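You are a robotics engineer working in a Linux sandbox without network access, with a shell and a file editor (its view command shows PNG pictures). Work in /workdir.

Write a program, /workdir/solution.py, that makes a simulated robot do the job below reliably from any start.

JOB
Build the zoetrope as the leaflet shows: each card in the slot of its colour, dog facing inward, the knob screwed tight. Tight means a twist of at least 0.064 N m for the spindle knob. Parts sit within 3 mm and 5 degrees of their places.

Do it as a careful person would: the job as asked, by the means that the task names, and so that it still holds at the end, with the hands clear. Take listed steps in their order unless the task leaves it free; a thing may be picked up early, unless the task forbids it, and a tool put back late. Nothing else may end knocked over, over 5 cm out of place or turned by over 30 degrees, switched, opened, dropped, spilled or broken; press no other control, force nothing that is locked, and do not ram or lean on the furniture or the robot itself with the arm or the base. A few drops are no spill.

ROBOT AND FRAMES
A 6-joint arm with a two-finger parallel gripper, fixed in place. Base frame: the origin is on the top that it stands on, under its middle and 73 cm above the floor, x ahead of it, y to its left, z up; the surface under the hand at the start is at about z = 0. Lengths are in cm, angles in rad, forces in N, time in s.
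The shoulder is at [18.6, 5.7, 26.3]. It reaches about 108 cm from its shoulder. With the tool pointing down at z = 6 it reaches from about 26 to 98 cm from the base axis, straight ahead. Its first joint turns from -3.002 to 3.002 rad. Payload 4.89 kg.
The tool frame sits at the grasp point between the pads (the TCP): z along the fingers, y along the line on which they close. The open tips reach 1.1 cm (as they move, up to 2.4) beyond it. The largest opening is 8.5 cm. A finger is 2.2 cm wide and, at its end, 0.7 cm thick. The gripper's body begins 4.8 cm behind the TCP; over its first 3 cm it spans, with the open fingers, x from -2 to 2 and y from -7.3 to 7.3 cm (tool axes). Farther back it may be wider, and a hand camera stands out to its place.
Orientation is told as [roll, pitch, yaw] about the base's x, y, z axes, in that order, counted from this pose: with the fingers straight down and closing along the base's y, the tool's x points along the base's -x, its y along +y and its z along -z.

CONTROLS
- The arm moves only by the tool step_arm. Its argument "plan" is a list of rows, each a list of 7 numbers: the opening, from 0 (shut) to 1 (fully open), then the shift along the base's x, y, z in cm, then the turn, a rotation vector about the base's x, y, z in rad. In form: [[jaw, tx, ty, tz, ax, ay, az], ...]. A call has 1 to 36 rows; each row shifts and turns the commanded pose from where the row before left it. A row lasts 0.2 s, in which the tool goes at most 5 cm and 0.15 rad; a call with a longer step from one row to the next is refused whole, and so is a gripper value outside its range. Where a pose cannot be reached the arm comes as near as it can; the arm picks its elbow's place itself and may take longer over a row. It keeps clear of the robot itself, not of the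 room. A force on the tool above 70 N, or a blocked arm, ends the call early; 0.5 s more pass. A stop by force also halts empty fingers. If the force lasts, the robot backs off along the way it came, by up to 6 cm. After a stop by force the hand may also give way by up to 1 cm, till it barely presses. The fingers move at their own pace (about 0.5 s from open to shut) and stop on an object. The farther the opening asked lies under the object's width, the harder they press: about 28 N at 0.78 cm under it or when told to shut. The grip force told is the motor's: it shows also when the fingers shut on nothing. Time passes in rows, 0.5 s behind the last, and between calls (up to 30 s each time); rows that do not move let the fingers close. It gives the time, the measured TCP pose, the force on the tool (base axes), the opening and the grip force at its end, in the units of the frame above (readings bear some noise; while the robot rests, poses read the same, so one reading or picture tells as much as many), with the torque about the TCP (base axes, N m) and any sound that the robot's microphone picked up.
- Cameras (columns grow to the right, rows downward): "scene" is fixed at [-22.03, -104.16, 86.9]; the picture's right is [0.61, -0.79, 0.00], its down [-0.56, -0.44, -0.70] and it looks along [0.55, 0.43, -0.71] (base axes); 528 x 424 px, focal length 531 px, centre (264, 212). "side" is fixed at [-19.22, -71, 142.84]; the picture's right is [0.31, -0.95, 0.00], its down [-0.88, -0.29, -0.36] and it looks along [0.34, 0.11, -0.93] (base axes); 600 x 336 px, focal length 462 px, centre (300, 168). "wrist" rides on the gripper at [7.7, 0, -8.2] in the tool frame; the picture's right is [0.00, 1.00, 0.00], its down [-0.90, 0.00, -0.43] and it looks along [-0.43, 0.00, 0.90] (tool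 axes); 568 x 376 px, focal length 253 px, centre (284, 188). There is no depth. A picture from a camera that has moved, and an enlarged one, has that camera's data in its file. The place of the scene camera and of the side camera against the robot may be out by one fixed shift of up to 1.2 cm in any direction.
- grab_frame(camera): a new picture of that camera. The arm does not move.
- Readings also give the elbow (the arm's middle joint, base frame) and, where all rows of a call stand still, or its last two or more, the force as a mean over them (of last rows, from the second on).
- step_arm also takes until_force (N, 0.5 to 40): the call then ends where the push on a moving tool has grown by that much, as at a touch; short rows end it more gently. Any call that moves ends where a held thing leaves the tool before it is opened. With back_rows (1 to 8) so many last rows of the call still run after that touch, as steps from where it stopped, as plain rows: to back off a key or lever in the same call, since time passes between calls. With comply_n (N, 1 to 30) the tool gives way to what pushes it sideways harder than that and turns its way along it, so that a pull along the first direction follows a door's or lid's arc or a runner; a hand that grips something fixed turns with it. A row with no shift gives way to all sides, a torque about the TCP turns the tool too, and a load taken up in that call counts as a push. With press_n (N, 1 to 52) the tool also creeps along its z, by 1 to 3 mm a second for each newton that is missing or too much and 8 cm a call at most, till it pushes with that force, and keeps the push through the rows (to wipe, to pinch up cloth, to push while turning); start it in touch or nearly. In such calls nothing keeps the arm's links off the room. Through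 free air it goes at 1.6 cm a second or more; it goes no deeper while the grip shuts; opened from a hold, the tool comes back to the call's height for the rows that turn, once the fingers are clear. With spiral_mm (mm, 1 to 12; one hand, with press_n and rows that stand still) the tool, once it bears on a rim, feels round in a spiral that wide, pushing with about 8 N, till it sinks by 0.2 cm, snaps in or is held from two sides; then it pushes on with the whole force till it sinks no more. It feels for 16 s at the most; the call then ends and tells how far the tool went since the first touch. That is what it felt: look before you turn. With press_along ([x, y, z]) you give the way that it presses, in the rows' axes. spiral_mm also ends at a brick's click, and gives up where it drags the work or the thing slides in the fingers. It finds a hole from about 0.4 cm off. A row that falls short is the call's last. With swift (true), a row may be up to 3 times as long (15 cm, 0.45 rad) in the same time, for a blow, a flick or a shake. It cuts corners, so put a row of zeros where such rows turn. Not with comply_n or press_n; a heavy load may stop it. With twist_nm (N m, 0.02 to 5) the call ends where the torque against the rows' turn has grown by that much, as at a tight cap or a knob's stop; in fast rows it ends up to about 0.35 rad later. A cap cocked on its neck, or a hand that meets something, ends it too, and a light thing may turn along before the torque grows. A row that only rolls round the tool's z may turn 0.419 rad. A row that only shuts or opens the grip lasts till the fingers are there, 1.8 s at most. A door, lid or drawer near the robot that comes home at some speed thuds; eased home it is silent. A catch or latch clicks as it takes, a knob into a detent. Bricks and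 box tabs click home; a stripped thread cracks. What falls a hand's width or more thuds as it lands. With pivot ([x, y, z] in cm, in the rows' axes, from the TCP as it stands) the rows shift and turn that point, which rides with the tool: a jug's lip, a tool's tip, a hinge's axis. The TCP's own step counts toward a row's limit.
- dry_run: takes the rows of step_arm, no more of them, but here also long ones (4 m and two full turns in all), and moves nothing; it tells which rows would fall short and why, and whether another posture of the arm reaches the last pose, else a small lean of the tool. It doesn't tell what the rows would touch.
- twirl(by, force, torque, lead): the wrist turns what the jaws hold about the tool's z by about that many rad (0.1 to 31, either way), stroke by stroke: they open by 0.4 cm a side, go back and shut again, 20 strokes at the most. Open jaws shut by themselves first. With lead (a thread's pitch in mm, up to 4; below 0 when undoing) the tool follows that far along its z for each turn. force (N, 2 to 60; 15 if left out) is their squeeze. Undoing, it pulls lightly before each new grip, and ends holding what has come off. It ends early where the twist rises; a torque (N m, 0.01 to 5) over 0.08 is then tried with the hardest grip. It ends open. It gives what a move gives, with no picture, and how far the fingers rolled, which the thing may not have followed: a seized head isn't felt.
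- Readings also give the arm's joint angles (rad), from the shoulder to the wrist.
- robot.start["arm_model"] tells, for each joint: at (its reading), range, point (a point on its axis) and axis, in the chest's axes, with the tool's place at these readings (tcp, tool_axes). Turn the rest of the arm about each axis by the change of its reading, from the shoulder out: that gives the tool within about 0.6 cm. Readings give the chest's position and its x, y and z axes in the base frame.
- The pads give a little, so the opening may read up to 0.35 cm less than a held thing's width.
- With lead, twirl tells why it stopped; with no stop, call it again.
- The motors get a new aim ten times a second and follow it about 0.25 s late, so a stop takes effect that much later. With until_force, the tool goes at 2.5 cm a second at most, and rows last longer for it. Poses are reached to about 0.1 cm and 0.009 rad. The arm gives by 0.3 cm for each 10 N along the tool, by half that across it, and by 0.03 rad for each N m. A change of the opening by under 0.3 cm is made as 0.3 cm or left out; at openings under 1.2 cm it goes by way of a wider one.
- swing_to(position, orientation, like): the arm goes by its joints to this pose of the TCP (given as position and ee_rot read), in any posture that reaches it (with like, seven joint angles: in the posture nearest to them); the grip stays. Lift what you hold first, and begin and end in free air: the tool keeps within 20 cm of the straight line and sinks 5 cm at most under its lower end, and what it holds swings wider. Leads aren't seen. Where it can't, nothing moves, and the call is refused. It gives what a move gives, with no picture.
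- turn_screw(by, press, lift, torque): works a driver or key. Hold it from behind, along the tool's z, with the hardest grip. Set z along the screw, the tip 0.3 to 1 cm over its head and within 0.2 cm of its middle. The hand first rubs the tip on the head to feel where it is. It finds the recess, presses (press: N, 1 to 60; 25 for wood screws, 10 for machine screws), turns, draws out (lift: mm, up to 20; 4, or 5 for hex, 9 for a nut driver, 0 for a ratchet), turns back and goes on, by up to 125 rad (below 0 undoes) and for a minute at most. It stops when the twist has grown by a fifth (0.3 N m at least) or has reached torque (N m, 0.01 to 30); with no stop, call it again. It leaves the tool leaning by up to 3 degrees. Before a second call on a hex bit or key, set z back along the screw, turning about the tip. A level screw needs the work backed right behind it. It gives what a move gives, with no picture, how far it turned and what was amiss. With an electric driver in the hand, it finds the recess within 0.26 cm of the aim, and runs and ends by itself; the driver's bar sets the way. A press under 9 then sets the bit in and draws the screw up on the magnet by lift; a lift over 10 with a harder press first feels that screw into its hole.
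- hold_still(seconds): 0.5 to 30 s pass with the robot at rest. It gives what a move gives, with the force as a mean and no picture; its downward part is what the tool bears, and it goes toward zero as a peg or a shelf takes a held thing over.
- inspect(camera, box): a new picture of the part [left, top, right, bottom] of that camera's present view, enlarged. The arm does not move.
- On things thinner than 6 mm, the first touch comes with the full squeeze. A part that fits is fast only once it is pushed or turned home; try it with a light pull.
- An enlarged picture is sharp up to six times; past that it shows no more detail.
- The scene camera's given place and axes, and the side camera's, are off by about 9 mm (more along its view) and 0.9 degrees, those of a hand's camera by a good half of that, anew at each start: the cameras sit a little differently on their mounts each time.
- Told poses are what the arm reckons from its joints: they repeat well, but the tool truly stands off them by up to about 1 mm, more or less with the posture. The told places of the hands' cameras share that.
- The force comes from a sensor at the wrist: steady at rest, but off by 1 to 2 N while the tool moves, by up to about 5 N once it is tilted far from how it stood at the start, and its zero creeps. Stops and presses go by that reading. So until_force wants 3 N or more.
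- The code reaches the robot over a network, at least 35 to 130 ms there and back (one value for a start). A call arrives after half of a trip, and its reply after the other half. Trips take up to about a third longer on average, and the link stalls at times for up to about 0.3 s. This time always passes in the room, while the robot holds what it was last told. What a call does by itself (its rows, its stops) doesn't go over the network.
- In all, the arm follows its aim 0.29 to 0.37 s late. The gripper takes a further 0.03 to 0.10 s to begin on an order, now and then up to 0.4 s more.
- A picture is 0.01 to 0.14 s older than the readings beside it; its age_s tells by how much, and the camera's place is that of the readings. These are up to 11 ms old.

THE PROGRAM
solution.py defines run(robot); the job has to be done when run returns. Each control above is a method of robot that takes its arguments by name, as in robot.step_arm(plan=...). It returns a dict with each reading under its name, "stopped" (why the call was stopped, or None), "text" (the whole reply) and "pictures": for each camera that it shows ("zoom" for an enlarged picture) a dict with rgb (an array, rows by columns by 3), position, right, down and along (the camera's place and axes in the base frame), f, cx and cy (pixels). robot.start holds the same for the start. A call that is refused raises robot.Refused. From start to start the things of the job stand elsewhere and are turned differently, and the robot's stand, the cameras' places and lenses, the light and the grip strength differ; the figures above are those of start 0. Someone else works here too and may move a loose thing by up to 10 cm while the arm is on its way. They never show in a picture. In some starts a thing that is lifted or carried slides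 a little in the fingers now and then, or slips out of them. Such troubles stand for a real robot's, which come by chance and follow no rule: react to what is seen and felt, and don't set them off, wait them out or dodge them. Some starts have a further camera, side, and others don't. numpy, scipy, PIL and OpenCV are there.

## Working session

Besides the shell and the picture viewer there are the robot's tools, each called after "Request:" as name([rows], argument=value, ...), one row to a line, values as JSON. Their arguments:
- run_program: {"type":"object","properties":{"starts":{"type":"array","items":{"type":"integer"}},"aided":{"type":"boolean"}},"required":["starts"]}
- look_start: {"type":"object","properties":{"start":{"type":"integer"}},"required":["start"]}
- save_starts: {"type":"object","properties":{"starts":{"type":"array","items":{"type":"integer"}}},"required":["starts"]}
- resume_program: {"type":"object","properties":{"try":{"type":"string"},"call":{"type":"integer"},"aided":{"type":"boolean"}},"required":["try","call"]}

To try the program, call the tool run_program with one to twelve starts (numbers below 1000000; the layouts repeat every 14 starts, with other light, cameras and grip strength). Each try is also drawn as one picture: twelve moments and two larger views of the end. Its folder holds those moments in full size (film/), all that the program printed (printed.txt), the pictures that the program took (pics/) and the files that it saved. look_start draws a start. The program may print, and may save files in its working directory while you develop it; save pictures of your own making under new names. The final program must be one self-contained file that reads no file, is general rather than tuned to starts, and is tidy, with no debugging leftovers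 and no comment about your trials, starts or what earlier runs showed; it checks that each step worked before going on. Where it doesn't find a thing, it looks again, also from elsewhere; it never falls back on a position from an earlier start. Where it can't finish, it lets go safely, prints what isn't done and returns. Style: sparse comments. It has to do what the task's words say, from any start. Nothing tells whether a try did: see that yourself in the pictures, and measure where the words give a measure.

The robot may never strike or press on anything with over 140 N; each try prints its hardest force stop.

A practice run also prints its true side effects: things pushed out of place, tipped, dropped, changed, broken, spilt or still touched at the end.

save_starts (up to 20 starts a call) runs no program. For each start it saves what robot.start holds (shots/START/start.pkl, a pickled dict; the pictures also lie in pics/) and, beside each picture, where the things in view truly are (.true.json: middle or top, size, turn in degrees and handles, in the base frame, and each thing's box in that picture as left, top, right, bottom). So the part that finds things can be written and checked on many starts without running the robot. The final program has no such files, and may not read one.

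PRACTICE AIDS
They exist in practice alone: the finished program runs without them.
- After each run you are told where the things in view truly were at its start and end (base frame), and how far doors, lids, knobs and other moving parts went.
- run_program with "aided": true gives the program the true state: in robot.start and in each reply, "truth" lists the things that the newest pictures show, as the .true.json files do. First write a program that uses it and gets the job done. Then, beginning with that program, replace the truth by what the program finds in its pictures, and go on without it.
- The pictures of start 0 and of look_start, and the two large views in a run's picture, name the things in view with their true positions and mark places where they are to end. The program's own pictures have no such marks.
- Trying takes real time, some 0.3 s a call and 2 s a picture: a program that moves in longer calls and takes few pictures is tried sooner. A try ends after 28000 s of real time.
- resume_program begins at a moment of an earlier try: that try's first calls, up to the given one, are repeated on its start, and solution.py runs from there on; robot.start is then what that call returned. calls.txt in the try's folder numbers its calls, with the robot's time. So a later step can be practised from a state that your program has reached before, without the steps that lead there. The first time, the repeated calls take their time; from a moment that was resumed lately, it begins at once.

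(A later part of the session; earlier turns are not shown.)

```bash
cd /workdir; cat src/x_brass.py; echo ------; cat /tmp/xd.py; echo -----; cat mk.sh
```

```text
DROPS = {"collar": 3, "knob": 3}
def build(self):
    self.attempt("the foot", self.prepare, lambda: self.bench is not None)
    for part in (COLLAR, KNOB):
        ok = self.attempt(part.name, self.pick, lambda part: self.part is part, part)
        _print(part.name, "picked" if ok else "FAILED")
        if ok:
            self.measure_hold()
            if part is COLLAR:
                self.recover()
Builder.build = build
------

STATE["extra"] = 4000
_rng = np.random.default_rng(int(_time.time()) % 100000)
_take = Builder.take
_dropped = {}
def take(self, part, pose, grip):
    _take(self, part, pose, grip)
    if _dropped.get(part, 0) >= DROPS.get(part.name.split()[-1], 0) or (part in CARDS and _rng.uniform() > 0.5): 
        _dropped[part] = 9
        return
    _dropped[part] = _dropped.get(part, 0) + 1
    arm = self.arm
    way = self.foot.at[:2] - pose.at[:2]
    d = way / norm(way) * _rng.choice([0, _rng.uniform(0, 1) * max(norm(way) - 9, 1)], p=[0.3, 0.7])
    goal = Pose(arm.tool.at + vec(d, 0), turn(UP * _rng.uniform(-0.3, 0.3) * (norm(d) > 0)) @ arm.tool.axes)
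    if part is COLLAR: goal = goal.nudged([0, 0, 0, 0, 0.7, 0]); goal.at[2] = 9
    arm.move(goal, 2.5)
    w = arm.width
    arm.opening = w + 0.5
    arm.follow([Pose(arm.aim.at + vec(d / max(norm(d), 1) * k * 0.8, 0), arm.aim.axes) for k in range(1, 4)])
    arm.jaws(0.0)
    print("DROPPED", part.name, "from", pose.at, "at", arm.tool.at)
    raise Trouble("it slipped out of the fingers")
Builder.take = take
def recover(self):
    part = self.part
    _recover(self)
    if part:
        self.overlook(self.arm.tool.at); LOG[-1][3]["drop"] = part.name
        for t in STATE.get("last", []):
            if norm(np.array(t["centre"][:2]) - self.arm.tool.at[:2]) < 20 and part.name.split()[-1] in t["name"] and "rack" not in t["name"] and (t["tilt"] > 4 or part not in CARDS): print("   NOTE after", part.name, "|", t["name"], t["centre"], t["tilt"])
Builder.recover = recover
-----
#!/bin/bash
cd /workdir; cat src/a_base.py src/b_arm.py src/c_fit.py src/d_parts.py src/e_spot.py src/f_build.py > solution.py
if [ "$1" = final ]; then sed -i '/  # dev$/d' solution.py; else cat src/z_dev.py >> solution.py; fi
python -c "import ast;ast.parse(open('solution.py').read())"; python -m pyflakes solution.py 2>/dev/null | head
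```

```bash
cd /workdir; cat src/a_base.py src/b_arm.py
```

```text
"""Builds the running dog zoetrope. Lengths are in cm, angles in rad, in the robot's base frame."""
import contextlib
import itertools
import math

import cv2
import numpy as np
from scipy.spatial.transform import Rotation

PI = math.pi
UP = np.array([0.0, 0.0, 1.0])
DOWN_POSE = np.diag([-1.0, 1.0, -1.0])
FULL_OPENING = 8.52


class Trouble(Exception):
    """A step did not work and may be tried again."""


def vec(xy, z):
    return np.array([xy[0], xy[1], z], float)


def heading(a):
    return np.array([math.cos(a), math.sin(a)])


def bearing(v):
    return math.atan2(v[1], v[0])


def norm(v):
    return float(np.linalg.norm(v))


def wrap(a, period=2 * PI):
    return (a + period / 2) % period - period / 2


def grid(*spans):
    """All combinations of values within each (extent, step) about zero."""
    values = [np.arange(-round(extent / step), round(extent / step) + 1) * step for extent, step in spans]
    return np.stack(np.meshgrid(*values, indexing="ij"), -1).reshape(-1, len(spans))


def turn(rotvec):
    return cv2.Rodrigues(np.asarray(rotvec, float))[0]


def rotvec(matrix):
    return Rotation.from_matrix(matrix).as_rotvec()


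def attitude(yaw, lean=(0.0, 0.0)):
    """Tool axes for a yaw, with the fingertips then swung toward `lean` by its length."""
    return turn([lean[1], -lean[0], 0.0]) @ turn([0.0, 0.0, yaw]) @ DOWN_POSE


def yaw_and_lean(axes):
    z = axes[:, 2]
    lean = z[:2] / max(norm(z[:2]), 1e-9) * math.atan2(norm(z[:2]), -z[2])
    return bearing(-(turn([-lean[1], lean[0], 0.0]) @ axes)[:, 0]), lean


def tip_reach(opening):
    """How far the fingertips stand beyond the TCP at an opening."""
    return float(np.interp(opening, [0, 1.5, 3, 4.5, 6, 7.5, 8.5], [2.42, 2.41, 2.33, 2.16, 1.88, 1.47, 1.1]))


class Pose:
    def __init__(self, at, axes=None):
        self.at = np.array(at, float)
        self.axes = np.eye(3) if axes is None else axes

    def world(self, points):
        return np.asarray(points, float) @ self.axes.T + self.at

    def local(self, points):
        return (np.asarray(points, float) - self.at) @ self.axes

    def __mul__(self, other):
        return Pose(self.world(other.at), self.axes @ other.axes)

    def inverse(self):
        return Pose(-self.at @ self.axes, self.axes.T)

    def nudged(self, d):
        """Shifted and turned along its own axes."""
        return self * Pose(d[:3], turn(d[3:6]))

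    @property
    def yaw(self):
        return bearing(self.axes[:, 0])


def standing(xy, z=0.0, yaw=0.0):
    return Pose(vec(xy, z), turn(UP * yaw))


def raised(pose, by):
    return Pose(pose.at + UP * by, pose.axes)


def swung(pose, xy, angle):
    """A pose turned about an upright axis."""
    return standing(xy, 0.0, angle) * Pose(pose.at - vec(xy, 0.0), pose.axes)


class View:
    """A picture with its camera."""

    def __init__(self, picture):
        self.rgb = picture["rgb"]
        self.f = float(picture["f"])
        self.centre = np.array([picture["cx"], picture["cy"]], float) - 0.5
        axes = Rotation.from_matrix(np.array([picture[k] for k in ("right", "down", "along")]).T).as_matrix()
        self.eye = Pose(picture["position"], axes)
        self.tool = None
        self.size = np.array(self.rgb.shape[1::-1])
        self.smooth = cv2.GaussianBlur(self.rgb.astype(np.float32), (0, 0), 0.8)
        self.cover = np.zeros(self.rgb.shape[:2], np.uint8)

    def project(self, points):
        q = self.eye.local(points)
        return self.centre + self.f * q[..., :2] / np.maximum(q[..., 2:], 1e-3)

    def on_level(self, pixels, z):
        q = (np.asarray(pixels, float) - self.centre) / self.f
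        ray = np.concatenate([q, np.ones_like(q[..., :1])], -1) @ self.eye.axes.T
        return self.eye.at + ray * (z - self.eye.at[2]) / np.minimum(ray[..., 2:], -1e-3)

    def scale(self, point):
        """Pixels per cm at a point."""
        return self.f / max(self.eye.local(point)[2], 1e-3)

    def block(self, corners):
        """Marks a convex body as standing in the way."""
        hull = cv2.convexHull(np.clip(self.project(corners), -2e4, 2e4).round().astype(np.int32))
        cv2.fillConvexPoly(self.cover, hull, 1)

    def shows(self, pixels, margin=1):
        p = np.clip(pixels.round(), 0, self.size - 1).astype(int)
        inside = np.all((pixels >= margin) & (pixels <= self.size - 1 - margin), -1)
        return inside & (self.cover[p[..., 1], p[..., 0]] == 0)

    def sample(self, pixels):
        grid = np.asarray(pixels, np.float32).reshape(len(pixels), -1, 2)
        colours = cv2.remap(self.smooth, grid, None, cv2.INTER_LINEAR, borderMode=cv2.BORDER_REPLICATE)
        return colours.reshape(*np.shape(pixels)[:-1], 3)


def box(x, y, z):
    return np.array([[a, b, c] for a in x for b in y for c in z], float)


def drum(radius, z0, z1, sides=16):
    return np.array([vec(radius * heading(a), z) for a in np.arange(sides) * 2 * PI / sides for z in (z0, z1)])


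def finger_bodies(opening):
    """Convex pieces, in tool axes, that enclose the two fingers."""
    tip, gap = tip_reach(opening), opening / 2
    pad = box((-1.2, 1.2), (gap - 0.05, gap + 0.85), (tip + 0.08, tip - 3.9))
    joint = np.vstack([box((-0.9, 0.9), (gap + 0.5, gap + 1.5), (tip - 0.8,)),
                       box((-1.5, 1.5), (gap + 0.2, gap + 2.6), (tip - 4.0,))])
    link = np.vstack([box((-2.0, 2.0), (gap - 0.1, gap + 3.2), (tip - 4.0,)), box((-2.1, 2.1), (0.0, 7.4), (-6.0,))])
    return [body * [1, side, 1] for body in (pad, joint, link) for side in (1, -1)]


class Arm:
    """Motion and pictures."""

    def __init__(self, robot):
        self.robot = robot
        model = robot.start["arm_model"]
        self.axis = np.array(model["point"][0][:2]) + robot.start["chest position"][:2]
        self.offset = abs(float((np.array(model["tcp"]) - model["point"][0]) @ model["axis"][1]))
        self.roll_limit = min(np.abs(model["range"][-1])) - 0.1
        self.opening = FULL_OPENING
        self.aim = Pose([0.0, 0.0, -100.0])
        self.note(robot.start)
        self.lens = View(robot.start["pictures"]["wrist"])
        self.mount = self.tool.inverse() * self.lens.eye

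    def note(self, reply):
        self.reply = reply
        self.tool = Pose(reply["position"], Rotation.from_euler("xyz", reply["ee_rot"]).as_matrix() @ DOWN_POSE)
        self.width = reply["width"]
        self.force = np.array(reply["wrist_force"], float)
        astray = norm(self.tool.at - self.aim.at) > 0.13 or norm(rotvec(self.tool.axes @ self.aim.axes.T)) > 0.008
        if astray or reply["stopped"]:
            self.aim = self.tool
        return reply

    def mid_yaw(self, xy):
        """The yaw at which the wrist joint is in the middle of its range."""
        d = np.asarray(xy[:2]) - self.axis
        return bearing(d) - math.asin(min(1.0, self.offset / norm(d)))

    def roll(self, xy, yaw):
        return wrap(yaw - self.mid_yaw(xy))

    def pose(self, xy, z, roll=0.0, lean=(0.0, 0.0)):
        """The tool pointing down, with the wrist turned from the middle of its range."""
        limit = self.roll_limit - 0.1
        return Pose(vec(xy, z), attitude(self.mid_yaw(xy) + float(np.clip(roll, -limit, limit)), lean))

    def radius(self, xy):
        return norm(np.asarray(xy[:2]) - self.axis)

    def outward(self, xy):
        return (np.asarray(xy[:2]) - self.axis) / self.radius(xy)

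    def follow(self, poses, **options):
        """Runs through tool poses; tells whether the last one was reached unhindered."""
        for i in range(0, len(poses), 36):
            plan = self.rows(poses[i:i + 36])
            self.aim = pose = poses[i + len(plan) - 1]
            try:
                self.note(self.robot.step_arm(plan=plan, **options))
            except self.robot.Refused as refusal:
                self.aim = self.tool
                raise Trouble(f"a move was refused ({refusal})")
            if "left the tool" in (self.reply["stopped"] or ""):
                raise Trouble("it slipped out of the fingers")
            if self.reply["stopped"] or norm(self.tool.at - pose.at) > 0.8:
                return False
        return norm(rotvec(self.tool.axes @ pose.axes.T)) < 0.05

    def path(self, goal, step, start=None):
        """Poses to a goal, within the wrist's range and round the robot's column."""
        start = start or self.aim
        (yaw0, lean0), (yaw, lean) = yaw_and_lean(start.axes), yaw_and_lean(goal.axes)
        roll0, limit = self.roll(start.at, yaw0), self.roll_limit + 0.07
        roll = float(np.clip(self.roll(goal.at, yaw), -limit, limit))
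        nearest = min(self.radius(start.at), self.radius(goal.at), 34.0)
        rows = max(1, int(abs(roll - roll0) / 0.16), int(norm(goal.at - start.at) / step))
        while True:
            poses = [start]
            for t in np.arange(1, rows + 1) / rows:
                p = start.at + (goal.at - start.at) * t
                p[:2] = self.axis + self.outward(p) * max(self.radius(p), nearest)
                axes = attitude(self.mid_yaw(p) + roll0 + (roll - roll0) * t, lean0 + (lean - lean0) * t)
                poses.append(Pose(p, axes))
            if all(norm(b.at - a.at) <= step and np.trace(b.axes @ a.axes.T) > 2.982 for a, b in zip(poses, poses[1:])):
                return poses[1:]
            rows += 1 + rows // 8

    def rows(self, poses):
        return [[self.opening / FULL_OPENING, *map(float, b.at - a.at), *map(float, rotvec(b.axes @ a.axes.T))]
                for a, b in zip([self.aim] + poses, poses)]

    def strain(self, xy):
        """The direction in which a place is hard to reach."""
        out = self.outward(xy)
        if self.radius(xy) > 76 or self.radius(xy) < 33:
            return out * np.sign(self.radius(xy) - 50)
        return heading(bearing(out) + math.copysign(PI / 2, out[1]))

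    def awkwardness(self, places):
        """How far places lie outside the zone that the arm reaches with ease."""
        x, y = np.moveaxis(places - self.axis, -1, 0)
        radius = np.hypot(x, y)
        return np.maximum(np.abs(radius - 60) - 16, 0) + radius * np.maximum(np.abs(np.arctan2(y, x)) - 1.42, 0)

    def can_reach(self, goals, spare=0.8):
        """Whether the arm gets to these poses in turn, with a little to spare."""
        if any(abs(self.roll(goal.at, yaw_and_lean(goal.axes)[0])) > self.roll_limit for goal in goals):
            return False
        poses = [self.aim]
        for goal in goals:
            beyond = Pose(goal.at + vec(self.strain(goal.at) * spare, 0), goal.axes)
            poses += self.path(beyond, 4.0, poses[-1])[::-6][::-1]
        return "would fall short" not in self.robot.dry_run(plan=self.rows(poses[1:][-36:]))

    def move(self, goal, step=4.0, **options):
        poses = self.path(goal, step)
        return self.follow(poses + poses[-1:], **options)

    def go(self, goal, step=4.0, **options):
        if not self.move(goal, step, **options):
            raise Trouble(f"the arm did not get to {np.round(goal.at, 1)} ({self.reply['stopped'] or 'out of reach'})")

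    def trim(self, goal):
        """Creeps up on a pose through the play of the joints."""
        self.go(goal, 2.0)
        for _ in range(5):
            error, twist = goal.at - self.tool.at, rotvec(goal.axes @ self.tool.axes.T)
            if norm(error[:2]) < 0.04 and abs(error[2]) < 0.08 and norm(twist) < 0.005:
                break
            self.follow([Pose(self.aim.at + 0.7 * error, turn(0.7 * twist) @ self.aim.axes)] * 2)

    def shift(self, d, step=2.0, **options):
        n = max(1, math.ceil(norm(d) / step))
        return self.follow([Pose(self.aim.at + np.array(d) * k / n, self.aim.axes) for k in range(1, n + 1)], **options)

    def sink(self, z, step=0.5, force=5.0):
        """Lowers the TCP to a height; tells whether nothing was met."""
        return self.shift(UP * (z - self.tool.at[2]), step, until_force=force)

    def rise(self, z, step=3.0):
        return self.tool.at[2] >= z - 0.1 or self.shift(UP * (z - self.tool.at[2]), step)

    def come_forward(self, z):
        """Rises and swings round to the front; far at the side the robot's body bars a straight way."""
        for _ in range(10):
            side = bearing(self.outward(self.tool.at))
            if abs(side) > 1.4:
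                self.follow([swung(self.aim, self.axis, -math.copysign(0.04 * k, side)) for k in range(1, 5)])
            self.rise(z)

    def jaws(self, opening):
        self.opening = float(np.clip(opening, 0, FULL_OPENING))
        self.follow([self.aim] * 3)
        return self.width

    def look(self, points=None):
        """A wrist picture, enlarged onto the given points, with the fingers masked."""
        lens = self.lens
        lens.eye = self.tool * self.mount
        half = lens.size / 2
        if points is not None:
            pixels = np.clip(lens.project(points), 0, lens.size)
            low, high = pixels.min(0), pixels.max(0)
            half = half * np.clip(((high - low) / lens.size).max(), 1 / 6, 1)
        if half[0] > 0.47 * lens.size[0]:
            view = View(self.robot.grab_frame(camera="wrist")["pictures"]["wrist"])
        else:
            middle = np.clip((low + high) / 2, half, lens.size - half)
            frame = [int(round(v)) for v in (*(middle - half), *(middle + half))]
            view = View(self.robot.inspect(camera="wrist", box=frame)["pictures"]["zoom"])
        view.tool, view.eye = self.tool, lens.eye
        for body in finger_bodies(self.width):
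            view.block(self.tool.world(body))
        return view
```

```bash
cd /workdir; sed -n 1,470p src/f_build.py
```

```text
SURVEY_HEIGHT, LOOK_HEIGHT = 34.0, 22.0
ROLLS = np.linspace(-2.85, 2.85, 21)
LEANS = (0.0, 0.12, 0.24, 0.36, 0.45, 0.52)
FLAT = (1, 1, 0, 0, 0, 0)
PROBES = np.array([(0.0, 0.0)] * 2 + [size * heading(a * PI / 3) for size in (0.09, 0.17) for a in (0, 3, 1, 4, 2, 5)])


def grip_pose(part, point, yaw, lean=0.0):
    """The tool gripping a part whose underside is at `point`, leaning in the plane of the pads."""
    axes = attitude(yaw, heading(yaw) * lean)
    corner = 0.0 if part is WASHER else max(0.0, 1.1 * math.sin(abs(lean)) - (0.5 if part is KNOB else 0.0))
    return Pose(point + UP * (part.tips + corner) - axes[:, 2] * tip_reach(part.width), axes)


def either_way(grip):
    return [grip, grip.nudged([0, 0, 0, 0, 0, PI])]


def edge_grips(part, pose, angle, share=0.78):
    """The tool across a part at a share of its length and an angle to it; no pad reaches into the table."""
    reach = tip_reach(2 * part.radius)
    for side, yaw in itertools.product((1, -1), (PI / 2, -PI / 2)):
        grip = pose * Pose(UP * share * part.tall, turn([side * angle, 0.0, 0.0]) @ attitude(yaw))
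        grip = grip.nudged([0, 0, 0.5 - reach, 0, 0, 0])
        grip = raised(grip, max(0.0, 0.04 - grip.world(box((-1.1, 1.1), (-3, 3), (reach,)))[:, 2].min()))
        if -grip.axes[2, 2] > 0.65 and grip.world(hand_points(2 * part.radius))[:, 2].min() > -0.5:
            yield grip


def face_grips(pose):
    """The tool on the faces of a card that stands on any edge or corner."""
    normal, corners = pose.axes[:, 1], pose.world(CARDS[0].hull())
    if abs(normal[2]) > 0.66:
        return []
    down, centre = -uphill(pose), corners.mean(0)
    depth = ((corners - centre) @ down).min() + 2.2 - tip_reach(CARD_THICK)
    return either_way(Pose(centre + depth * down, np.column_stack([np.cross(normal, down), normal, down])))


def uphill(pose):
    """The steepest way up in the plane of a card or of the pads."""
    way = UP - pose.axes[:, 1] * pose.axes[2, 1]
    return way / norm(way)


def set_down_pose(part, grip):
    """How a part that the tool holds at `grip` is put on the table: upright if possible, else so as to lie flat."""
    if -grip.axes[2, 2] > 0.65:
        axes = np.eye(3)
    elif abs(grip.axes[0, 1]) > 0.5:
        axes = turn([-math.copysign(PI / 2, grip.axes[1, 2]), 0.0, 0.0])
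    else:
        axes = attitude(0.0, (0.0, 0.45)) @ grip.axes.T
    corners = part.hull() @ axes.T
    return Pose(-vec(corners.mean(0), corners[:, 2].min()), axes)


class Builder:
    def __init__(self, robot):
        self.robot, self.arm = robot, Arm(robot)
        self.faults = (Trouble, robot.Refused, ValueError, ArithmeticError, cv2.error)
        self.bench = self.foot = self.wheel = None
        self.part = self.held = self.origin = None
        self.top, self.brought, self.stray, self.tried = 9.7, set(), None, []
        self.knob_on, self.turned, self.tight = False, 0.0, False

    # Moving about

    def lowest(self, tool):
        """The height of the lowest point of the hand and what it holds."""
        points = hand_points(0.0)
        if self.part:
            points = np.vstack([points, self.held.world(self.part.hull())])
        return float(tool.world(points)[:, 2].min())

    def clear(self, tool):
        """A pose, raised if need be to pass over everything, even if the held part slides."""
        slide = self.part.tall - self.part.tips if self.part else 0.0
        return raised(tool, max(0.0, self.top + 1.3 + slide - self.lowest(tool)))

    def within_reach(self, tool):
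        """A pose to look from, shifted as far as the arm needs."""
        arm, (yaw, lean) = self.arm, yaw_and_lean(tool.axes)
        for back in (0.0, 2.0, 4.0, 6.0, 9.0, 12.0, 0.0):
            xy = tool.at[:2] - back * arm.strain(tool.at)
            pose = arm.pose(xy, tool.at[2], arm.roll(xy, yaw), lean)
            if arm.can_reach([pose]):
                break
        return pose

    def headroom(self, tools):
        if self.bench is None or self.bench.walls is None:
            return 0.0
        points = hand_points(max(self.arm.opening, self.arm.width))
        if self.part:
            points = np.vstack([points, self.held.world(self.part.hull())])
        return self.bench.headroom(np.vstack([tool.world(points) for tool in tools]))

    def travel(self, goal):
        arm, above = self.arm, self.clear(goal)
        arm.rise(self.clear(arm.tool).at[2])
        lift, far = self.headroom(arm.path(above, 2.0)), norm(goal.at[:2] - arm.tool.at[:2]) > 8
        if lift and far and arm.can_reach([raised(arm.tool, lift), raised(above, lift)]):
            print("   lift", lift)  # dev
            arm.rise(arm.tool.at[2] + lift)
            above, lift = raised(above, lift), 0.0
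        if lift: print("   guarded", lift, far)  # dev
        arm.go(above, 2.5 if self.part else 4.0, **({"until_force": 10.0} if lift else {}))
        if above.at[2] > goal.at[2] + 0.05 and not arm.sink(goal.at[2], 0.5, 7.0):
            raise Trouble("the hand met something on its way down")

    def obstacles(self, xy, spare):
        points = [self.bench.obstacles(xy, spare)]
        if self.wheel:
            points.append(self.wheel.world(drum(TURNTABLE.radius, 1.0, TURNTABLE.tall, 48)))
            points += [(self.wheel * slot(CARDS.index(card))).world(CARD_TOP) for card in self.brought]
        return np.vstack(points)

    def choose(self, options, most=40):
        """The cheapest of (cost, poses) that the arm can run through; grips that were tried in vain come last."""
        def tried(pose):
            return any(norm(pose.at - old.at) < 0.5 and pose.axes[:, 1] @ old.axes[:, 1] > 0.9 for old in self.tried)

        for _, poses in sorted(options, key=lambda option: (tried(option[1][0]), option[0]))[:most]:
            if self.arm.can_reach([way for pose in poses for way in (self.clear(pose), pose)]):
                return poses
        return None

    # Finding things

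    def find_foot(self):
        arm = self.arm
        views = [View(picture) for picture in self.robot.start["pictures"].values()]
        arm.come_forward(SURVEY_HEIGHT)
        for angle in (-0.7, 0.0, -1.2, 0.6, 1.2):
            seen = [sighting for view in views for sighting in spot_foot(view, arm.axis, 100)]
            for _, pose in sorted(seen, key=lambda a: -sum(score for score, b in seen if norm(a[1].at - b.at) < 6))[:3]:
                self.foot = pose
                if self.refind_foot(SURVEY_HEIGHT):
                    return
            views = []
            for roll in (-2.1, 0.0, 2.1):
                arm.move(arm.pose(arm.axis + 48 * heading(angle), SURVEY_HEIGHT + 4, roll))
                views.append(arm.look())
            views += self.fixed_views()
        raise Trouble("the foot is nowhere to be seen")

    def fixed_views(self):
        cameras = [name for name in self.robot.start["pictures"] if name != "wrist"]
        return [View(self.robot.grab_frame(camera=name)["pictures"][name]) for name in cameras]

    def refind_foot(self, z=LOOK_HEIGHT + 4):
        for roll in (0.0, 2.1, -2.1):
            view = self.overlook(self.foot.at, z, roll)
            if self.wheel:
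                seen = spot_turntable(view, self.foot.at, 20, TURNTABLE_SEAT)
            else:
                seen = spot_foot(view, self.foot.at, 20)
            if seen:
                self.foot = standing(seen[0][1].at)
                self.wheel = self.wheel and seen[0][1]
                return True
        return False

    def calibrate(self):
        """Finds how the hand camera sits, from pictures of the foot taken from all round."""
        arm, foot, mount, views = self.arm, self.foot, self.arm.mount, []
        for roll, z, aside in ((0, 26, 0), (0, 12.5, 0), (1.4, 12.5, 0), (1.4, 30, 10), (1.4, 30, -10), (2.8, 26, 0),
                               (2.8, 12.5, 0), (-1.4, 30, 10), (-1.4, 30, -10), (-1.4, 12.5, 0), (-2.8, 12.5, 0)):
            yaw = arm.mid_yaw(foot.at) + roll
            xy = foot.at[:2] + 2 * heading(yaw) + aside * heading(yaw + PI / 2)
            self.travel(self.within_reach(arm.pose(xy, z, arm.roll(xy, yaw))))
            views.append(arm.look(foot.world(drum(8.2, 0, 1))))
            if not any(norm(pose.at - foot.at) < 3 for _, pose in spot_foot(views[-1], foot.at, 14)):
                raise Trouble("the foot has moved")

        def placed(x):
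            for view in views:
                view.eye = view.tool * mount.nudged(x[:6])
            return Pose(foot.at + vec(x[6:8], 0), np.diag([1 + x[8], 1 + x[8], 1]))

        x = np.zeros(9)
        for reach in (1.5, 0.7, 0.3, 0.15, 0.1):
            pose = placed(x)
            marks = [trace(view, pose, foot_shape(view.eye.at - pose.at), reach) for view in views]

            def misfits(d):
                moved = placed(d)
                return [edge_misfit(view, moved, m) for view, m in zip(views, marks)]

            spread = [0.5] * 3 + [0.01] * 3 + [2, 2, 0.005]
            x = solve(lambda d: np.concatenate(misfits(d)), x, spread, max(reach / 3, 0.02))
        if min(np.sum(np.abs(r) < 0.15) / max(m[3], 1) for r, m in zip(misfits(x), marks)) < 0.7:
            raise Trouble("the pictures of the foot do not agree")
        arm.mount, self.foot = mount.nudged(x[:6]), standing(placed(x).at)

    def prepare(self):
        if self.foot is None or not self.refind_foot():
            self.find_foot()
        self.calibrate()
        self.bench = Bench(self.foot.at)
        self.survey()

    def survey(self):
        for roll in (-2.35, -0.8, 0.8, 2.35):
            self.note(self.overlook(self.foot.at, SURVEY_HEIGHT, roll))
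        for view in self.fixed_views():
            self.note(view)

    def note(self, view):
        """Records the loose parts that a picture shows."""
        for z in (1.0, 4.0, SPINDLE_TOP + 1.5):
            view.block(self.foot.world(drum(1.8, z, 0.0)))
        if self.wheel:
            view.block(self.wheel.world(drum(8.0, 0.0, self.top - TURNTABLE_SEAT if self.top > 10 else TURNTABLE.tall)))
        return self.bench.note(view)

    def overlook(self, xy, z=LOOK_HEIGHT, roll=0.0):
        """A wide picture of a place, from above it or as near as the arm gets."""
        arm, xy = self.arm, np.array(xy[:2])
        start = self.bench.inward(xy) if self.bench else xy
        home = arm.axis + 58 * heading(float(np.clip(bearing(start - arm.axis), -1.2, 1.2)))
        for at in np.linspace(start, home, 2 + int(norm(home - start) / 3)):
            pose = arm.pose(at, z, roll if norm(at - xy) < 5 else arm.roll(at, bearing(xy - at) + roll / 5))
            if arm.can_reach([pose]):
                break
        if not self.part:
            arm.opening = FULL_OPENING
        lifted = raised(pose, self.headroom([pose]))
        self.travel(lifted if lifted.at[2] > z and arm.can_reach([lifted]) else pose)
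        return self.look()

    def look(self, points=None):
        view = self.arm.look(points)
        if self.part:
            view.block((self.arm.tool * self.held).world(self.part.hull(0.25)))
        return view

    def search(self, part):
        """Looks about until a part is sighted: by its fellows, round the foot, then farther out."""
        fellows = list(filter(None, map(self.bench.best, CARDS))) if part in CARDS else []
        for pose in fellows:
            self.note(self.overlook(pose.world([0, 7 * np.sign(pose.local(self.foot.at)[1]), 0]), LOOK_HEIGHT + 4))
            if self.bench.best(part):
                return
        self.bench.false = []
        self.survey()
        for distance in (20, 36):
            for angle in np.arange(8) * PI / 4 + bearing(self.arm.outward(self.foot.at)):
                xy = self.foot.at[:2] + distance * heading(angle)
                if not self.bench.best(part) and self.bench.openness(xy, 9) > 0.45:
                    self.note(self.overlook(xy, 30.0, self.arm.roll(xy, angle)))
        if not self.bench.best(part):
            raise Trouble(f"the {part.name} is nowhere to be seen")

    def locate(self, part):
        """Where a loose part stands now, to within a few millimetres."""
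        for _ in range(6):
            if not self.bench.best(part):
                self.search(part)
            guess = self.bench.best(part)
            for side in (1, -1):
                if part in CARDS:
                    beside = guess.world([0, 7 * side * np.sign(guess.local(self.foot.at)[1]), 0])
                    view = self.overlook(beside, LOOK_HEIGHT + 2)
                else:
                    view = self.overlook(guess.at, LOOK_HEIGHT, 1.0 - side)
                self.bench.forget(part, guess)
                near = [s[2] for s in self.note(view) if s[0] is part and norm(s[2].at - guess.at) < 13]
                if near:
                    return min(near, key=lambda pose: norm(pose.at - guess.at))
        raise Trouble(f"the {part.name} is not where it seemed to be")

    def measure(self, part, rough):
        """The exact pose of a round part under the hand, or None if it is not there."""
        view = self.look(rough.world(part.hull(1.0)))
        if part is TURNTABLE:
            match, rough = dial(view, rough)
            guesses = [rough.nudged([x, y, 0, 0, 0, a]) for x, y, a in grid((0.4, 0.1), (0.4, 0.1), (0.08, 0.02))]
            rough = likeliest(view, part.shape, guesses)
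            pose, quality = fit([view], part.shape, rough, (1, 1, 0.03, 0, 0, 0.1), (0.2, 0.1, 0.06))
            return pose if match > 0.7 and quality > 0.5 else None
        results = {}
        for kind in (COLLAR, KNOB) if part in (COLLAR, KNOB) else (part,):
            guesses = [rough.nudged([x, y, 0, 0, 0, 0]) for x, y in grid((1.04, 0.08), (1.04, 0.08))]
            guess = likeliest(view, kind.shape, guesses)
            results[kind] = fit([view], kind.shape, guess, FLAT, (0.3, 0.15, 0.1))
        kind = max(results, key=lambda k: results[k][1])
        pose, quality = results[kind]
        if kind is not part and quality > 0.55:
            self.bench.rule_out(part, pose)
        return pose if kind is part and quality > 0.55 else None

    def measure_stand(self):
        """Measures the foot, or the turntable on it, under the hand; tells whether it is there."""
        if self.wheel:
            pose = self.measure(TURNTABLE, self.wheel)
        else:
            view = self.look(self.foot.world(drum(7.5, 0, 1)))
            pose, quality = fit([view], foot_shape, self.foot, FLAT, (0.8, 0.4, 0.2, 0.1))
            pose = pose if quality > 0.6 else None
        if pose:
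            self.foot, self.wheel = standing(pose.at), self.wheel and pose
        return pose is not None

    def view_stand(self, pose_for):
        """Takes the hand to `pose_for()` and measures the stand from there, finding it anew if it has moved."""
        for _ in range(3):
            self.travel(pose_for())
            if self.measure_stand():
                return
            if not self.refind_foot():
                break
        raise Trouble("the foot is not to be made out")

    # Taking and holding

    def leanings(self, spots, leans=LEANS):
        """For each lean, those (point, yaw) at which it helps the arm, with the lean's sign."""
        helps = [heading(yaw) @ self.arm.strain(point) for point, yaw in spots]
        for lean in leans:
            yield [(*spot, math.copysign(lean, way)) for spot, way in zip(spots, helps) if not lean or abs(way) > 0.85]

    def plan_grip(self, part, pose, leans=LEANS):
        """The grip on a round part that is in reach and keeps the hand clearest."""
        arm, hand = self.arm, hand_points(part.width + 2.2)
        obstacles = self.obstacles(pose.at, part.radius + (2.7 if pose.at[2] > 2 else 1.2))
        spots = [(pose.at, yaw) for yaw in arm.mid_yaw(pose.at) + ROLLS]
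        if part is RING:
            spots = [(pose.at + vec(7.15 * heading(a), 0), a + side)
                     for a in np.arange(24) * PI / 12 for side in (PI / 2, -PI / 2)]
        for choices in self.leanings(spots, leans):
            options = []
            for point, yaw, lean in choices:
                grip = grip_pose(part, point, yaw, lean)
                cost = 0.05 * abs(arm.roll(point, yaw)) + 0.3 * max(0, 34 - arm.radius(point)) + 3 * max(lean, 0)
                options.append((cost - clearance(grip, hand, obstacles), [grip]))
            chosen = self.choose(options, 6)
            if chosen:
                return chosen[0]
        return None

    def take(self, part, pose, grip):
        """Goes down on a part from above its grip, and lifts it."""
        way = uphill(grip) * (part.tall - part.tips + (1.6 if part is TURNTABLE else 0.9))
        self.arm.trim(Pose(grip.at + way, grip.axes))
        if not self.arm.shift(-way, 0.3, until_force=5.0):
            self.tried += either_way(grip)
            raise Trouble(f"the fingers met something on the way to the {part.name}")
        self.lift(part, pose, grip)

    def take_lightly(self, part, pose, grip):
        """Takes a thin part by its edges, with the fingertips felt down to what it lies on."""
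        arm = self.arm
        self.tried += either_way(grip)
        arm.opening = part.width + 1.0
        self.travel(raised(grip, 3.5))
        arm.trim(raised(grip, 3.0))
        if not (arm.sink(grip.at[2] + 0.6, 0.3, 4.0) and arm.sink(grip.at[2] - 0.5, 0.06, 3.0)):
            if arm.tool.at[2] > grip.at[2] + 0.3:
                raise Trouble(f"the fingers met something on the way to the {part.name}")
            arm.shift(grip.axes[:, 2] * (tip_reach(arm.opening) - tip_reach(part.width)))
        for spare in (0.6, 0.25):
            arm.jaws(part.width + spare)
        self.lift(part, pose, grip, 0.0 if part is WASHER else part.width - 0.2)

    def lift(self, part, pose, grip, opening=0.0):
        arm = self.arm
        if not max(part.width - 0.4, 0.15) < arm.jaws(opening) < part.width + 0.25:
            raise Trouble(f"the jaws shut to {arm.width} cm, which is not the {part.name}")
        self.held = arm.tool.inverse() * pose
        self.held.at[1] = grip.local(pose.at)[1]
        self.part, self.origin = part, pose
        self.bench.forget(part, pose, 2.5)
        arm.rise(arm.tool.at[2] + 2, 0.5)
        arm.rise(self.clear(arm.tool).at[2], 2.0)
        self.check_hold()

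    def holds(self):
        pressing = self.arm.reply["finger_force"] > 4
        return pressing and self.part is not None and self.arm.width > max(self.part.width - 0.6, 0.15)

    def check_hold(self):
        if not self.holds():
            raise Trouble("it slipped out of the fingers")

    def pick(self, part):
        arm = self.arm
        for _ in range(8 if part is TURNTABLE else 4):
            rough = self.locate(part)
            if self.stray and part in (COLLAR, KNOB):
                rough = self.stand_up(part, rough) or rough
            grip = self.plan_grip(part, rough)
            too_far = not grip and part is TURNTABLE
            if too_far:
                rim = standing(rough.at[:2] - 6.1 * arm.outward(rough.at), SLOT_TOP - 0.5)
                grip = self.plan_grip(part, rim, LEANS + (0.64, 0.76))
            if not grip:
                raise Trouble(f"the {part.name} is out of reach")
            arm.opening = 0.0 if too_far else part.width + 2.2
            self.travel(raised(grip, 9.0 if part.radius > 5 else 5.5))
            pose = self.measure(part, rough)
            if pose:
                grip = Pose(grip.at + vec(pose.at - rough.at, 0), grip.axes)
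                if not too_far:
                    return self.take(part, pose, grip)
                self.draw_near(pose, grip)
                continue
            pose = part is WASHER and self.measure(part, standing(rough.at))
            low_grip = pose and self.plan_grip(part, pose)
            if low_grip:
                return self.take_lightly(part, pose, raised(low_grip, 0.3))
            self.tried.append(grip)
            self.stray = rough
        raise Trouble(f"the {part.name} is not to be made out from close by")

    def draw_near(self, pose, over_rim):
        """Slides the turntable toward the robot, the clearest way, with the fingertips pressed on its rim."""
        arm, obstacles = self.arm, self.obstacles(pose.at, TURNTABLE.radius + 1.2)
        bodies = np.vstack([hand_points(0.0), over_rim.local(pose.world(drum(TURNTABLE.radius, 0.0, 0.0)))])
        angles = bearing(arm.outward(pose.at)) + np.array(sorted(np.linspace(-1.35, 1.35, 9), key=abs))
        ways = [vec(-4.0 * heading(angle), 0) for angle in angles]
        way = min(ways, key=lambda d: sum(crowding(Pose(k * d) * over_rim, bodies, obstacles) / k for k in (1, 2)))
        self.travel(over_rim)
        arm.sink(over_rim.at[2] - 1.5, 0.1, 3.0)
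        arm.shift(way, 0.3, press_n=4.0, press_along=[0.0, 0.0, -1.0])
        self.bench.move(TURNTABLE, pose, Pose(pose.at + way, pose.axes))

    def measure_hold(self, knocked=False):
        """Measures how the held part sits in the fingers."""
        self.check_hold()
        part, pose = self.part, self.arm.tool * self.held
        view = self.arm.look(np.vstack([raised(pose, dz).world(part.hull(0.6)) for dz in (0.0, part.tips - part.tall)]))
        held = fit_held_card(view, part, self.held, knocked) if part in CARDS else fit_hold(view, part, self.held)
        if not held:
            raise Trouble(f"the {part.name} is not to be made out in the fingers")
        self.held = held

    def holding(self, pose):
        """The tool's pose that puts the held part at `pose`."""
        return pose * self.held.inverse()

    def underside(self):
        return float((self.arm.tool * self.held).at[2])

    def lower(self, z, step, force):
        """Lowers the held part's underside to a height; tells whether nothing was met."""
        free = self.arm.sink(self.arm.tool.at[2] + z - self.underside(), step, force)
        self.check_hold()
        return free

    def release(self):
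        arm, self.part = self.arm, None
        arm.jaws(arm.width + 1.3)
        arm.rise(arm.tool.at[2] + 2.5, 1.0)
        arm.rise(self.clear(arm.tool).at[2])

    def recover(self):
        """Puts back what the hand holds and takes the hand up."""
        arm, part = self.arm, self.origin and self.part
        try:
            arm.jaws(arm.opening)
            if part and self.holds():
                self.travel(self.holding(raised(self.origin, 2.0)))
                arm.trim(self.holding(raised(self.origin, 2.0)))
                self.lower(self.origin.at[2] - 0.3, 0.1, 5.0)
        except Trouble as trouble:
            print(f"  while putting back: {trouble}")
```

```bash
cd /workdir; sed -n 470,860p src/f_build.py
```

```text
            print(f"  while putting back: {trouble}")
        if part:
            self.stray = standing(arm.tool.world(self.held.at), part.rest, self.origin.yaw)
            self.bench.move(part, self.origin, self.stray)
        self.release()

    # Fallen parts

    def stand_up(self, part, rough):
        """Moves a stray card, collar or knob until it stands upright; gives its pose, or None if it is not seen."""
        arm, self.stray = self.arm, rough
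        edgewise = Part(part.name, band_shape, None, CARD_HALF, CARD_TALL, 2 * CARD_HALF, CARD_TALL - 2.4)
        for _ in range(8):
            xy, views, close_views = self.stray.world(UP * part.tall / 2), [], []
            for roll in (-2.1, 0.0, 2.1):
                views.append(self.overlook(xy, LOOK_HEIGHT, roll))
                if part in CARDS:
                    views[-1].block(self.wheel.world(TURNTABLE.hull()))
                else:
                    close_views.append(self.look(standing(xy).world(part.hull(2.5))))
            pose = fit_fallen_card(part, views, xy) if part in CARDS else fit_fallen_brass(part, close_views, xy)
            print("   fallen", pose and (pose.world(UP * part.tall / 2), pose.axes[2]))  # dev
            if not pose or pose.axes[2, 2] > 0.997:
                return pose and standing(pose.at, pose.at[2], pose.yaw)
            for view in views:
                self.note(view)
            self.bench.forget(part, pose, self.bench.HALF)
            self.bench.vacate(pose.world(part.hull(0.8)))
            pose, grip = self.plan_stray_grip(part, pose)
            self.stray = pose
            place = self.plan_clearing(part, pose.inverse() * grip, xy)
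            if abs(grip.axes[:, 1] @ pose.axes[:, 0]) > 0.5:
                self.take_lightly(edgewise if part in CARDS else part, pose, grip)
            else:
                arm.opening = 2.0
                self.travel(raised(grip, 6.0))
                self.take(part, pose, grip)
            self.travel(raised(self.holding(place), 2.0))
            arm.trim(raised(self.holding(place), 1.0))
            self.lower(place.at[2] - 0.6, 0.08, 3.0)
            self.release()
            self.stray = place
        raise Trouble(f"the {part.name} does not stand up")

    def plan_stray_grip(self, part, pose):
        """The clearest grip on a fallen part, and the part's pose for it. One that stands it up is preferred."""
        obstacles, options = self.obstacles(pose.world(UP * part.tall / 2), part.tall / 2 + 1.6), []
        spins = np.arange(6) * PI / 6 if part is KNOB and pose.axes[2, 2] < -0.99 else [0.0]
        ways = [(0.0, angle, 0.78) for angle in (0.0, 0.4, PI / 4)]
        ways += itertools.product([1.0], (0.6, PI / 4, 1.2, PI / 2, 1.9, 2.5),
                                  (0.59, 0.41, 0.78, 0.22) if part in CARDS else (0.78,))
        grips = {grip: (cost, 2 * part.radius + 1.0, spun) for spun in (pose * standing((0, 0), 0, a) for a in spins)
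                 for cost, angle, share in ways for grip in edge_grips(part, spun, angle, share)}
        grips.update({grip: (1.0, 2.0, pose) for grip in face_grips(pose) if part in CARDS})
        for grip, (cost, opening, spun) in grips.items():
            hand, inside = hand_points(opening), spun.inverse() * grip
            rest = set_down_pose(part, inside)
            if (rest * inside).world(hand)[:, 2].min() > -0.5:
                cost += 3 * (1 - rest.axes[2, 2]) + 6 * (1 + grip.axes[2, 2])
                options.append((cost + crowding(grip, hand, obstacles), [grip]))
        chosen = self.choose(options)
        if not chosen:
            raise Trouble("it lies where it cannot be taken")
        return grips[chosen[0]][2], chosen[0]

    def plan_clearing(self, part, grip, near):
        """Where on the bare table a part so gripped can be stood, or else laid to be taken anew."""
        cells, rest, hand = self.bench.cells, set_down_pose(part, grip), hand_points(2 * part.radius + 1.0)
        handicaps = 0.7 * self.arm.awkwardness(cells) + 0.04 * np.linalg.norm(cells - near[:2], axis=-1)
        for xy in itertools.islice(self.bench.clearings(handicaps), 10):
            obstacles, options = self.obstacles(xy, 0.0), []
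            for yaw in np.arange(12) * PI / 6:
                place = standing(xy, 0.0, yaw) * rest
                tools = [place * grip, *(edge_grips(part, place, PI / 4) if abs(rest.axes[2, 1]) > 0.9 else ())]
                if self.headroom(tools) < 2 and min(clearance(tool, hand, obstacles) for tool in tools) > 1.5:
                    options.append((max(abs(self.arm.roll(xy, yaw_and_lean(tool.axes)[0])) for tool in tools), tools))
            chosen = self.choose(options)
            if chosen:
                return chosen[0] * grip.inverse()
        raise Trouble(f"there is no room to set the {part.name} down")

    # The spindle

    def plan_placing(self, z, rolls=ROLLS[1:-1], liked=0.0):
        """The yaw of the held part over the spindle that is in reach and keeps the hand clearest."""
        arm, hand = self.arm, hand_points(self.part.width + 1.3)
        obstacles = self.obstacles(self.foot.at, 8.5)
        plain = self.holding(standing(self.foot.at, z))
        options = []
        for roll in rolls:
            tool = swung(plain, self.foot.at, roll - arm.roll(self.foot.at, yaw_and_lean(plain.axes)[0]))
            options.append((0.2 * abs(roll - liked) - clearance(tool, hand, obstacles), [tool]))
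        chosen = self.choose(options)
        if not chosen:
            raise Trouble("the foot is out of reach")
        return (chosen[0] * self.held).yaw

    def over_spindle(self, yaw, aside=(0.0, 0.0)):
        """Brings the held part just above the spindle's tip."""
        def tool(z):
            return self.holding(standing(self.foot.at[:2] + aside, z, yaw))

        if self.part is TURNTABLE:
            self.travel(tool(SPINDLE_TOP + 1.5))
        else:
            self.view_stand(lambda: tool(SPINDLE_TOP + 2.0))
        self.measure_hold()
        self.arm.trim(tool(SPINDLE_TOP + 1.2))
        self.arm.trim(tool(SPINDLE_TOP + 0.4))

    def thread(self, part, seat):
        """Slides a part down the spindle."""
        self.pick(part)
        yaw = self.plan_placing(seat, liked=-2.5 if part is TURNTABLE else 0.0)
        for aside in PROBES[:4 if part is TURNTABLE else None]:
            self.over_spindle(yaw, aside)
            landed = (self.lower(SPINDLE_TOP - 0.8, 0.1, 8.0) and self.lower(seat + 0.5, 0.4, 10.0)
                      and not self.lower(seat - 1.0, 0.08, 5.0))
            if landed and abs(self.underside() - seat) < (0.6 if part is WASHER else 0.35):
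                break
            print(f"  the {part.name} stopped {self.underside() - seat:.1f} cm above its seat")
        else:
            raise Trouble(f"the {part.name} does not go on")
        if part is TURNTABLE:
            self.wheel = standing(self.foot.at, seat, (self.arm.tool * self.held).yaw)
        self.release()

    def threaded(self, part, seat):
        """Whether a part is seen to be on the spindle."""
        for roll in (0.0, 2.0):
            self.view_stand(lambda: self.arm.pose(self.foot.at, 17.0, roll))
            pose = self.measure(part, self.wheel if part is TURNTABLE and self.wheel else raised(self.foot, seat))
            if pose and norm(pose.at[:2] - self.foot.at[:2]) < 0.25:
                self.wheel = pose if part is TURNTABLE else self.wheel
                return True
        return False

    def fit_knob(self):
        arm = self.arm
        if self.knob_on and self.threaded(KNOB, KNOB_SEAT + 0.4):
            grip = grip_pose(KNOB, vec(self.foot.at, KNOB_SEAT), arm.mid_yaw(self.foot.at) + 2.6)
            arm.opening = KNOB.width + 1.3
            self.travel(raised(grip, 3.5))
            arm.trim(raised(grip, 3.5))
            if not arm.sink(grip.at[2], 0.3, 5.0):
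                raise Trouble("the fingers met something on the way to the knob")
            arm.jaws(0.0)
            self.part, self.held = KNOB, arm.tool.inverse() * raised(self.foot, KNOB_SEAT)
        else:
            self.turned = 0.0
            self.pick(KNOB)
            self.over_spindle(self.plan_placing(SPINDLE_TOP, liked=2.6))
            if self.lower(SPINDLE_TOP - 0.8, 0.08, 5.0):
                raise Trouble("the knob missed the spindle")
        self.knob_on, self.origin = True, None
        self.screw()

    def stroke(self, angle, step, **options):
        """Turns the hand clockwise about the spindle; gives how far it got."""
        arm, before = self.arm, yaw_and_lean(self.arm.tool.axes)[0]
        rows = max(1, min(36, int(angle / step)))
        arm.follow([swung(arm.aim, self.foot.at, -step * k) for k in range(1, rows + 1)], **options)
        return (before - yaw_and_lean(arm.tool.axes)[0] + 0.3) % (2 * PI) - 0.3

    def screw(self):
        arm, limit = self.arm, self.turned + 70
        while self.turned < limit:
            room = arm.roll(arm.tool.at, yaw_and_lean(arm.tool.axes)[0]) + 2.5
            if room > 0.5:
                self.turned += self.stroke(room, 0.14, press_n=3.0, press_along=[0.0, 0.0, -1.0], twist_nm=0.08)
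                self.check_hold()
                if arm.reply["stopped"] and self.tighten():
                    break
                continue
            self.part = None
            arm.jaws(KNOB.width + 1.3)
            arm.trim(arm.pose(self.foot.at, arm.tool.at[2], 2.6))
            arm.jaws(0.0)
            self.part = KNOB
            self.check_hold()
        else:
            raise Trouble("the knob does not get tight")
        print("turned", self.turned, self.underside())  # dev
        if self.turned < 20:
            raise Trouble("the knob binds before it is home")
        self.tight = True
        self.release()

    def tighten(self):
        """Turns on gently until the knob is home; tells whether it holds the twist asked for."""
        twists = []
        while len(twists) < 9 and not (len(twists) > 1 and min(twists[-2:]) > 0.17):
            self.stroke(0.04, 0.04)
            twists.append(self.arm.reply["torque"][2])
        print("twists", twists)  # dev
        return np.mean(twists[-3:]) > 1.5 * TIGHT

    # Cards

    def measure_card(self, card, rough):
        """The exact pose of a card, from a picture of either face, or None if it is not there."""
        arm, views = self.arm, []
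        yaw = rough.yaw + (PI if abs(arm.roll(rough.at, rough.yaw)) > PI / 2 else 0)
        spots = [rough.at + vec(2.2 * heading(yaw) + 3.3 * side * heading(yaw + PI / 2), 12.0 - card.tips)
                 for side in (1, -1)]
        for choices in self.leanings([(rough.at, yaw)]):
            planned = self.choose([(0, [grip_pose(card, spot, yaw, lean) for spot in spots]) for _, _, lean in choices])
            if planned:
                break
        else:
            raise Trouble(f"the {card.name} is out of reach")
        arm.opening = 2.4
        for tool in planned:
            self.travel(tool)
            views.append(arm.look(rough.world(box((-4, 4), (-1.5, 1.5), (2, CARD_TALL)))))
        pose = fit_card(card, views, rough)
        if not pose:
            return None
        light = {}
        for view in views:
            side = np.sign(pose.local(view.eye.at)[1])
            face = pose.world(box(np.linspace(-2, 2, 7), (side * CARD_THICK / 2,), np.linspace(2.5, 5.8, 7)))
            light[side] = np.percentile(view.sample(view.project(face))[:, 1], 70)
        if len(light) < 2 or max(light.values()) < 1.5 * min(light.values()):
            return None
        pose = pose if light[1] > light[-1] else pose.nudged([0, 0, 0, 0, 0, PI])
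        return Pose(pose.at, turn(UP * pose.yaw) @ turn([0.0, -math.asin(pose.axes[2, 0]), 0.0]))

    def find_card(self, k):
        """The exact pose of a card, which is first stood up if it has fallen; or None."""
        card = CARDS[k]
        pose = self.measure_card(card, self.wheel * slot(k)) if card in self.brought else None
        if not pose and not self.stray:
            rough = self.locate(card)
            pose = self.measure_card(card, rough)
            self.stray = None if pose else rough
        if not pose:
            self.stray = self.stand_up(card, self.stray)
            pose = self.stray and self.measure_card(card, self.stray)
        return pose

    def plan_card(self, card, pose, place):
        """A grip on a card with which the arm can both take it and set it in."""
        for choices in self.leanings([(pose.at, pose.yaw), (pose.at, pose.yaw + PI)]):
            options = []
            for _, yaw, lean in choices:
                grip = grip_pose(card, pose.world(UP * card.tips) - UP * card.tips, yaw, lean)
                poses = [grip, raised(grip, self.top + 4.2 - pose.at[2]), place * pose.inverse() * grip]
                options.append((max(abs(self.arm.roll(p.at, yaw_and_lean(p.axes)[0])) for p in poses), poses))
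            chosen = self.choose([option for option in options if option[0] < self.arm.roll_limit - 0.05])
            if chosen:
                return chosen[0]
        return None

    def view_wheel(self, axes=None, z=16.0):
        """Measures the turntable with the camera about over its middle."""
        def tool():
            pose = self.clear(Pose(UP * z, self.arm.pose(self.foot.at, 0).axes if axes is None else axes))
            eye, ray = pose.world(self.arm.mount.at), pose.axes @ [-0.15, 0.0, 1.0]
            aimed_at = eye - ray * (eye[2] - TURNTABLE_SEAT) / ray[2]
            return self.within_reach(Pose(pose.at + vec(self.foot.at - aimed_at, 0), pose.axes))

        self.view_stand(tool)

    def spin(self, k):
        """Turns the turntable a little by its rim at an empty slot."""
        arm = self.arm
        self.view_wheel()
        place = self.wheel * slot(k)
        yaw = place.yaw + (PI if abs(arm.roll(place.at, place.yaw)) > PI / 2 else 0)
        grip = Pose(vec(place.world([0, -0.1, 0]), TURNTABLE_SEAT + 1.3 + tip_reach(2.0)), attitude(yaw))
        arm.opening = 3.6
        self.travel(raised(grip, 1.5))
        arm.trim(raised(grip, 1.5))
        if not arm.sink(grip.at[2], 0.3, 5.0) or abs(arm.jaws(1.8) - 1.9) > 0.4:
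            raise Trouble("the fingers did not get hold of the turntable's rim")
        angle = math.copysign(0.36, arm.roll(place.at, yaw))
        arm.follow([swung(arm.aim, self.foot.at, angle * t) for t in np.linspace(0.1, 1, 10)], until_force=12.0)
        self.wheel = swung(self.wheel, self.foot.at, angle)
        self.release()
        self.view_wheel()

    def set_card(self, k):
        arm, card = self.arm, CARDS[k]
        self.top = TURNTABLE_SEAT + SLOT_FLOOR + CARD_TALL
        for _ in range(4):
            pose = self.find_card(k)
            grip = pose and self.plan_card(card, pose, self.wheel * slot(k))
            if grip:
                break
            if pose:
                self.spin(k)
        else:
            raise Trouble(f"found no way to take the {card.name}")
        arm.opening = 2.0
        self.travel(raised(grip, card.tall - card.tips + 1.0))
        self.take(card, pose, grip)
        mouth = TURNTABLE_SEAT + SLOT_TOP
        for tried, (x, y) in enumerate(PROBES[:10]):
            self.view_wheel(self.holding(self.wheel * slot(k)).axes)
            self.measure_hold(knocked=tried > 0)
            place = (self.wheel * slot(k)).nudged([1.5 * x, y, 0, 0, 0, 0])
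            arm.trim(self.clear(self.holding(place)))
            self.brought.add(card)
            if self.lower(mouth + 0.7, 0.5, 4.0):
                arm.trim(self.holding(raised(place, SLOT_TOP - SLOT_FLOOR + 0.6)))
                if self.lower(mouth - 0.85, 0.1, 7.0) and self.lower(place.at[2] - 1.0, 0.1, 4.0):
                    continue
            if self.underside() > mouth - 0.75:
                self.measure_hold()
            if self.underside() < mouth - 0.75:
                return self.release()
            print(f"  the {card.name} stopped {self.underside() - place.at[2]:.1f} cm above its seat")
        raise Trouble(f"the {card.name} does not go in")

    def card_stands(self, k):
        """Whether a card is seen to be in its slot."""
        def seated(pose):
            print("   card check", k, pose and np.round(place.local(pose.at), 2))  # dev
            return pose is not None and norm(pose.at - place.at) < 0.4 and norm(rotvec(pose.axes @ place.axes.T)) < 0.08

        card, yaw = CARDS[k], (self.wheel * slot(k)).yaw
        if card not in self.brought:
            return False
        self.view_wheel(attitude(yaw + (PI if abs(self.arm.roll(self.foot.at, yaw)) > PI / 2 else 0)))
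        place = self.wheel * slot(k)
        view = self.look(place.world(card.hull(1.0)))
        return seated(fit_card(card, [view], place)) or seated(self.measure_card(card, place))

    # Ring

    def set_ring(self):
        arm = self.arm
        self.view_wheel()
        self.pick(RING)
        self.measure_hold()
        yaw = self.plan_placing(RING_SEAT)
        self.travel(self.holding(standing(self.foot.at, self.top + 1.5, yaw)))
        self.measure_hold()
        arm.trim(self.holding(standing(self.foot.at, self.top + 0.6, yaw)))
        self.lower(RING_SEAT - 0.3, 0.08, 4.0)
        print("ring at", self.underside())  # dev
        self.top = RING_SEAT + RING.tall + 0.8
        self.release()

    def ring_sits(self):
        self.view_wheel(z=24.0)
        seat = raised(self.foot, RING_SEAT)
        view = self.look(seat.world(RING.hull(1.0)))
        pose, quality = fit([view], ring_shape, seat, (1, 1, 0.5, 0.05, 0.05, 0), (0.8, 0.4, 0.2, 0.1))
        print("   ring check", np.round(pose.at - seat.at, 2), np.round(np.degrees(pose.axes[:2, 2]), 1), quality)  # dev
        return quality > 0.5 and norm(pose.at - seat.at) < 0.35

    def attempt(self, name, step, check, *arguments):
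        """Tries a step until it is seen to be done; tells whether it is."""
        self.stray, self.tried = None, []
        for _ in range(8):
            try:
                try:
                    step(*arguments)
                except self.faults as trouble:
                    print(f"Trouble with {name}: {trouble}")
                    self.recover()
                if check(*arguments):
                    return True
            except self.faults as trouble:
                print(f"Trouble with {name}: {trouble}")
        return False

    def build(self):
        steps = [("the foot", self.prepare, lambda: self.bench is not None),
                 ("the collar", self.thread, self.threaded, COLLAR, FOOT_TOP),
                 ("the first washer", self.thread, self.threaded, WASHER, COLLAR_TOP),
                 ("the turntable", self.thread, self.threaded, TURNTABLE, TURNTABLE_SEAT),
                 ("the second washer", self.thread, self.threaded, WASHER, HUB_TOP),
                 ("the knob", self.fit_knob, lambda: self.tight),
                 *[(f"the {card.name}", self.set_card, self.card_stands, k) for k, card in enumerate(CARDS)],
                 ("the ring", self.set_ring, self.ring_sits)]
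        for done, step in enumerate(steps):
            if not self.attempt(*step):
                print("Not done:", ", ".join(name for name, *_ in steps[done:]))
                break
        else:
            print("The zoetrope is built.")
        with contextlib.suppress(*self.faults):
            self.arm.rise(LOOK_HEIGHT + 4)


def run(robot):
    Builder(robot).build()
```

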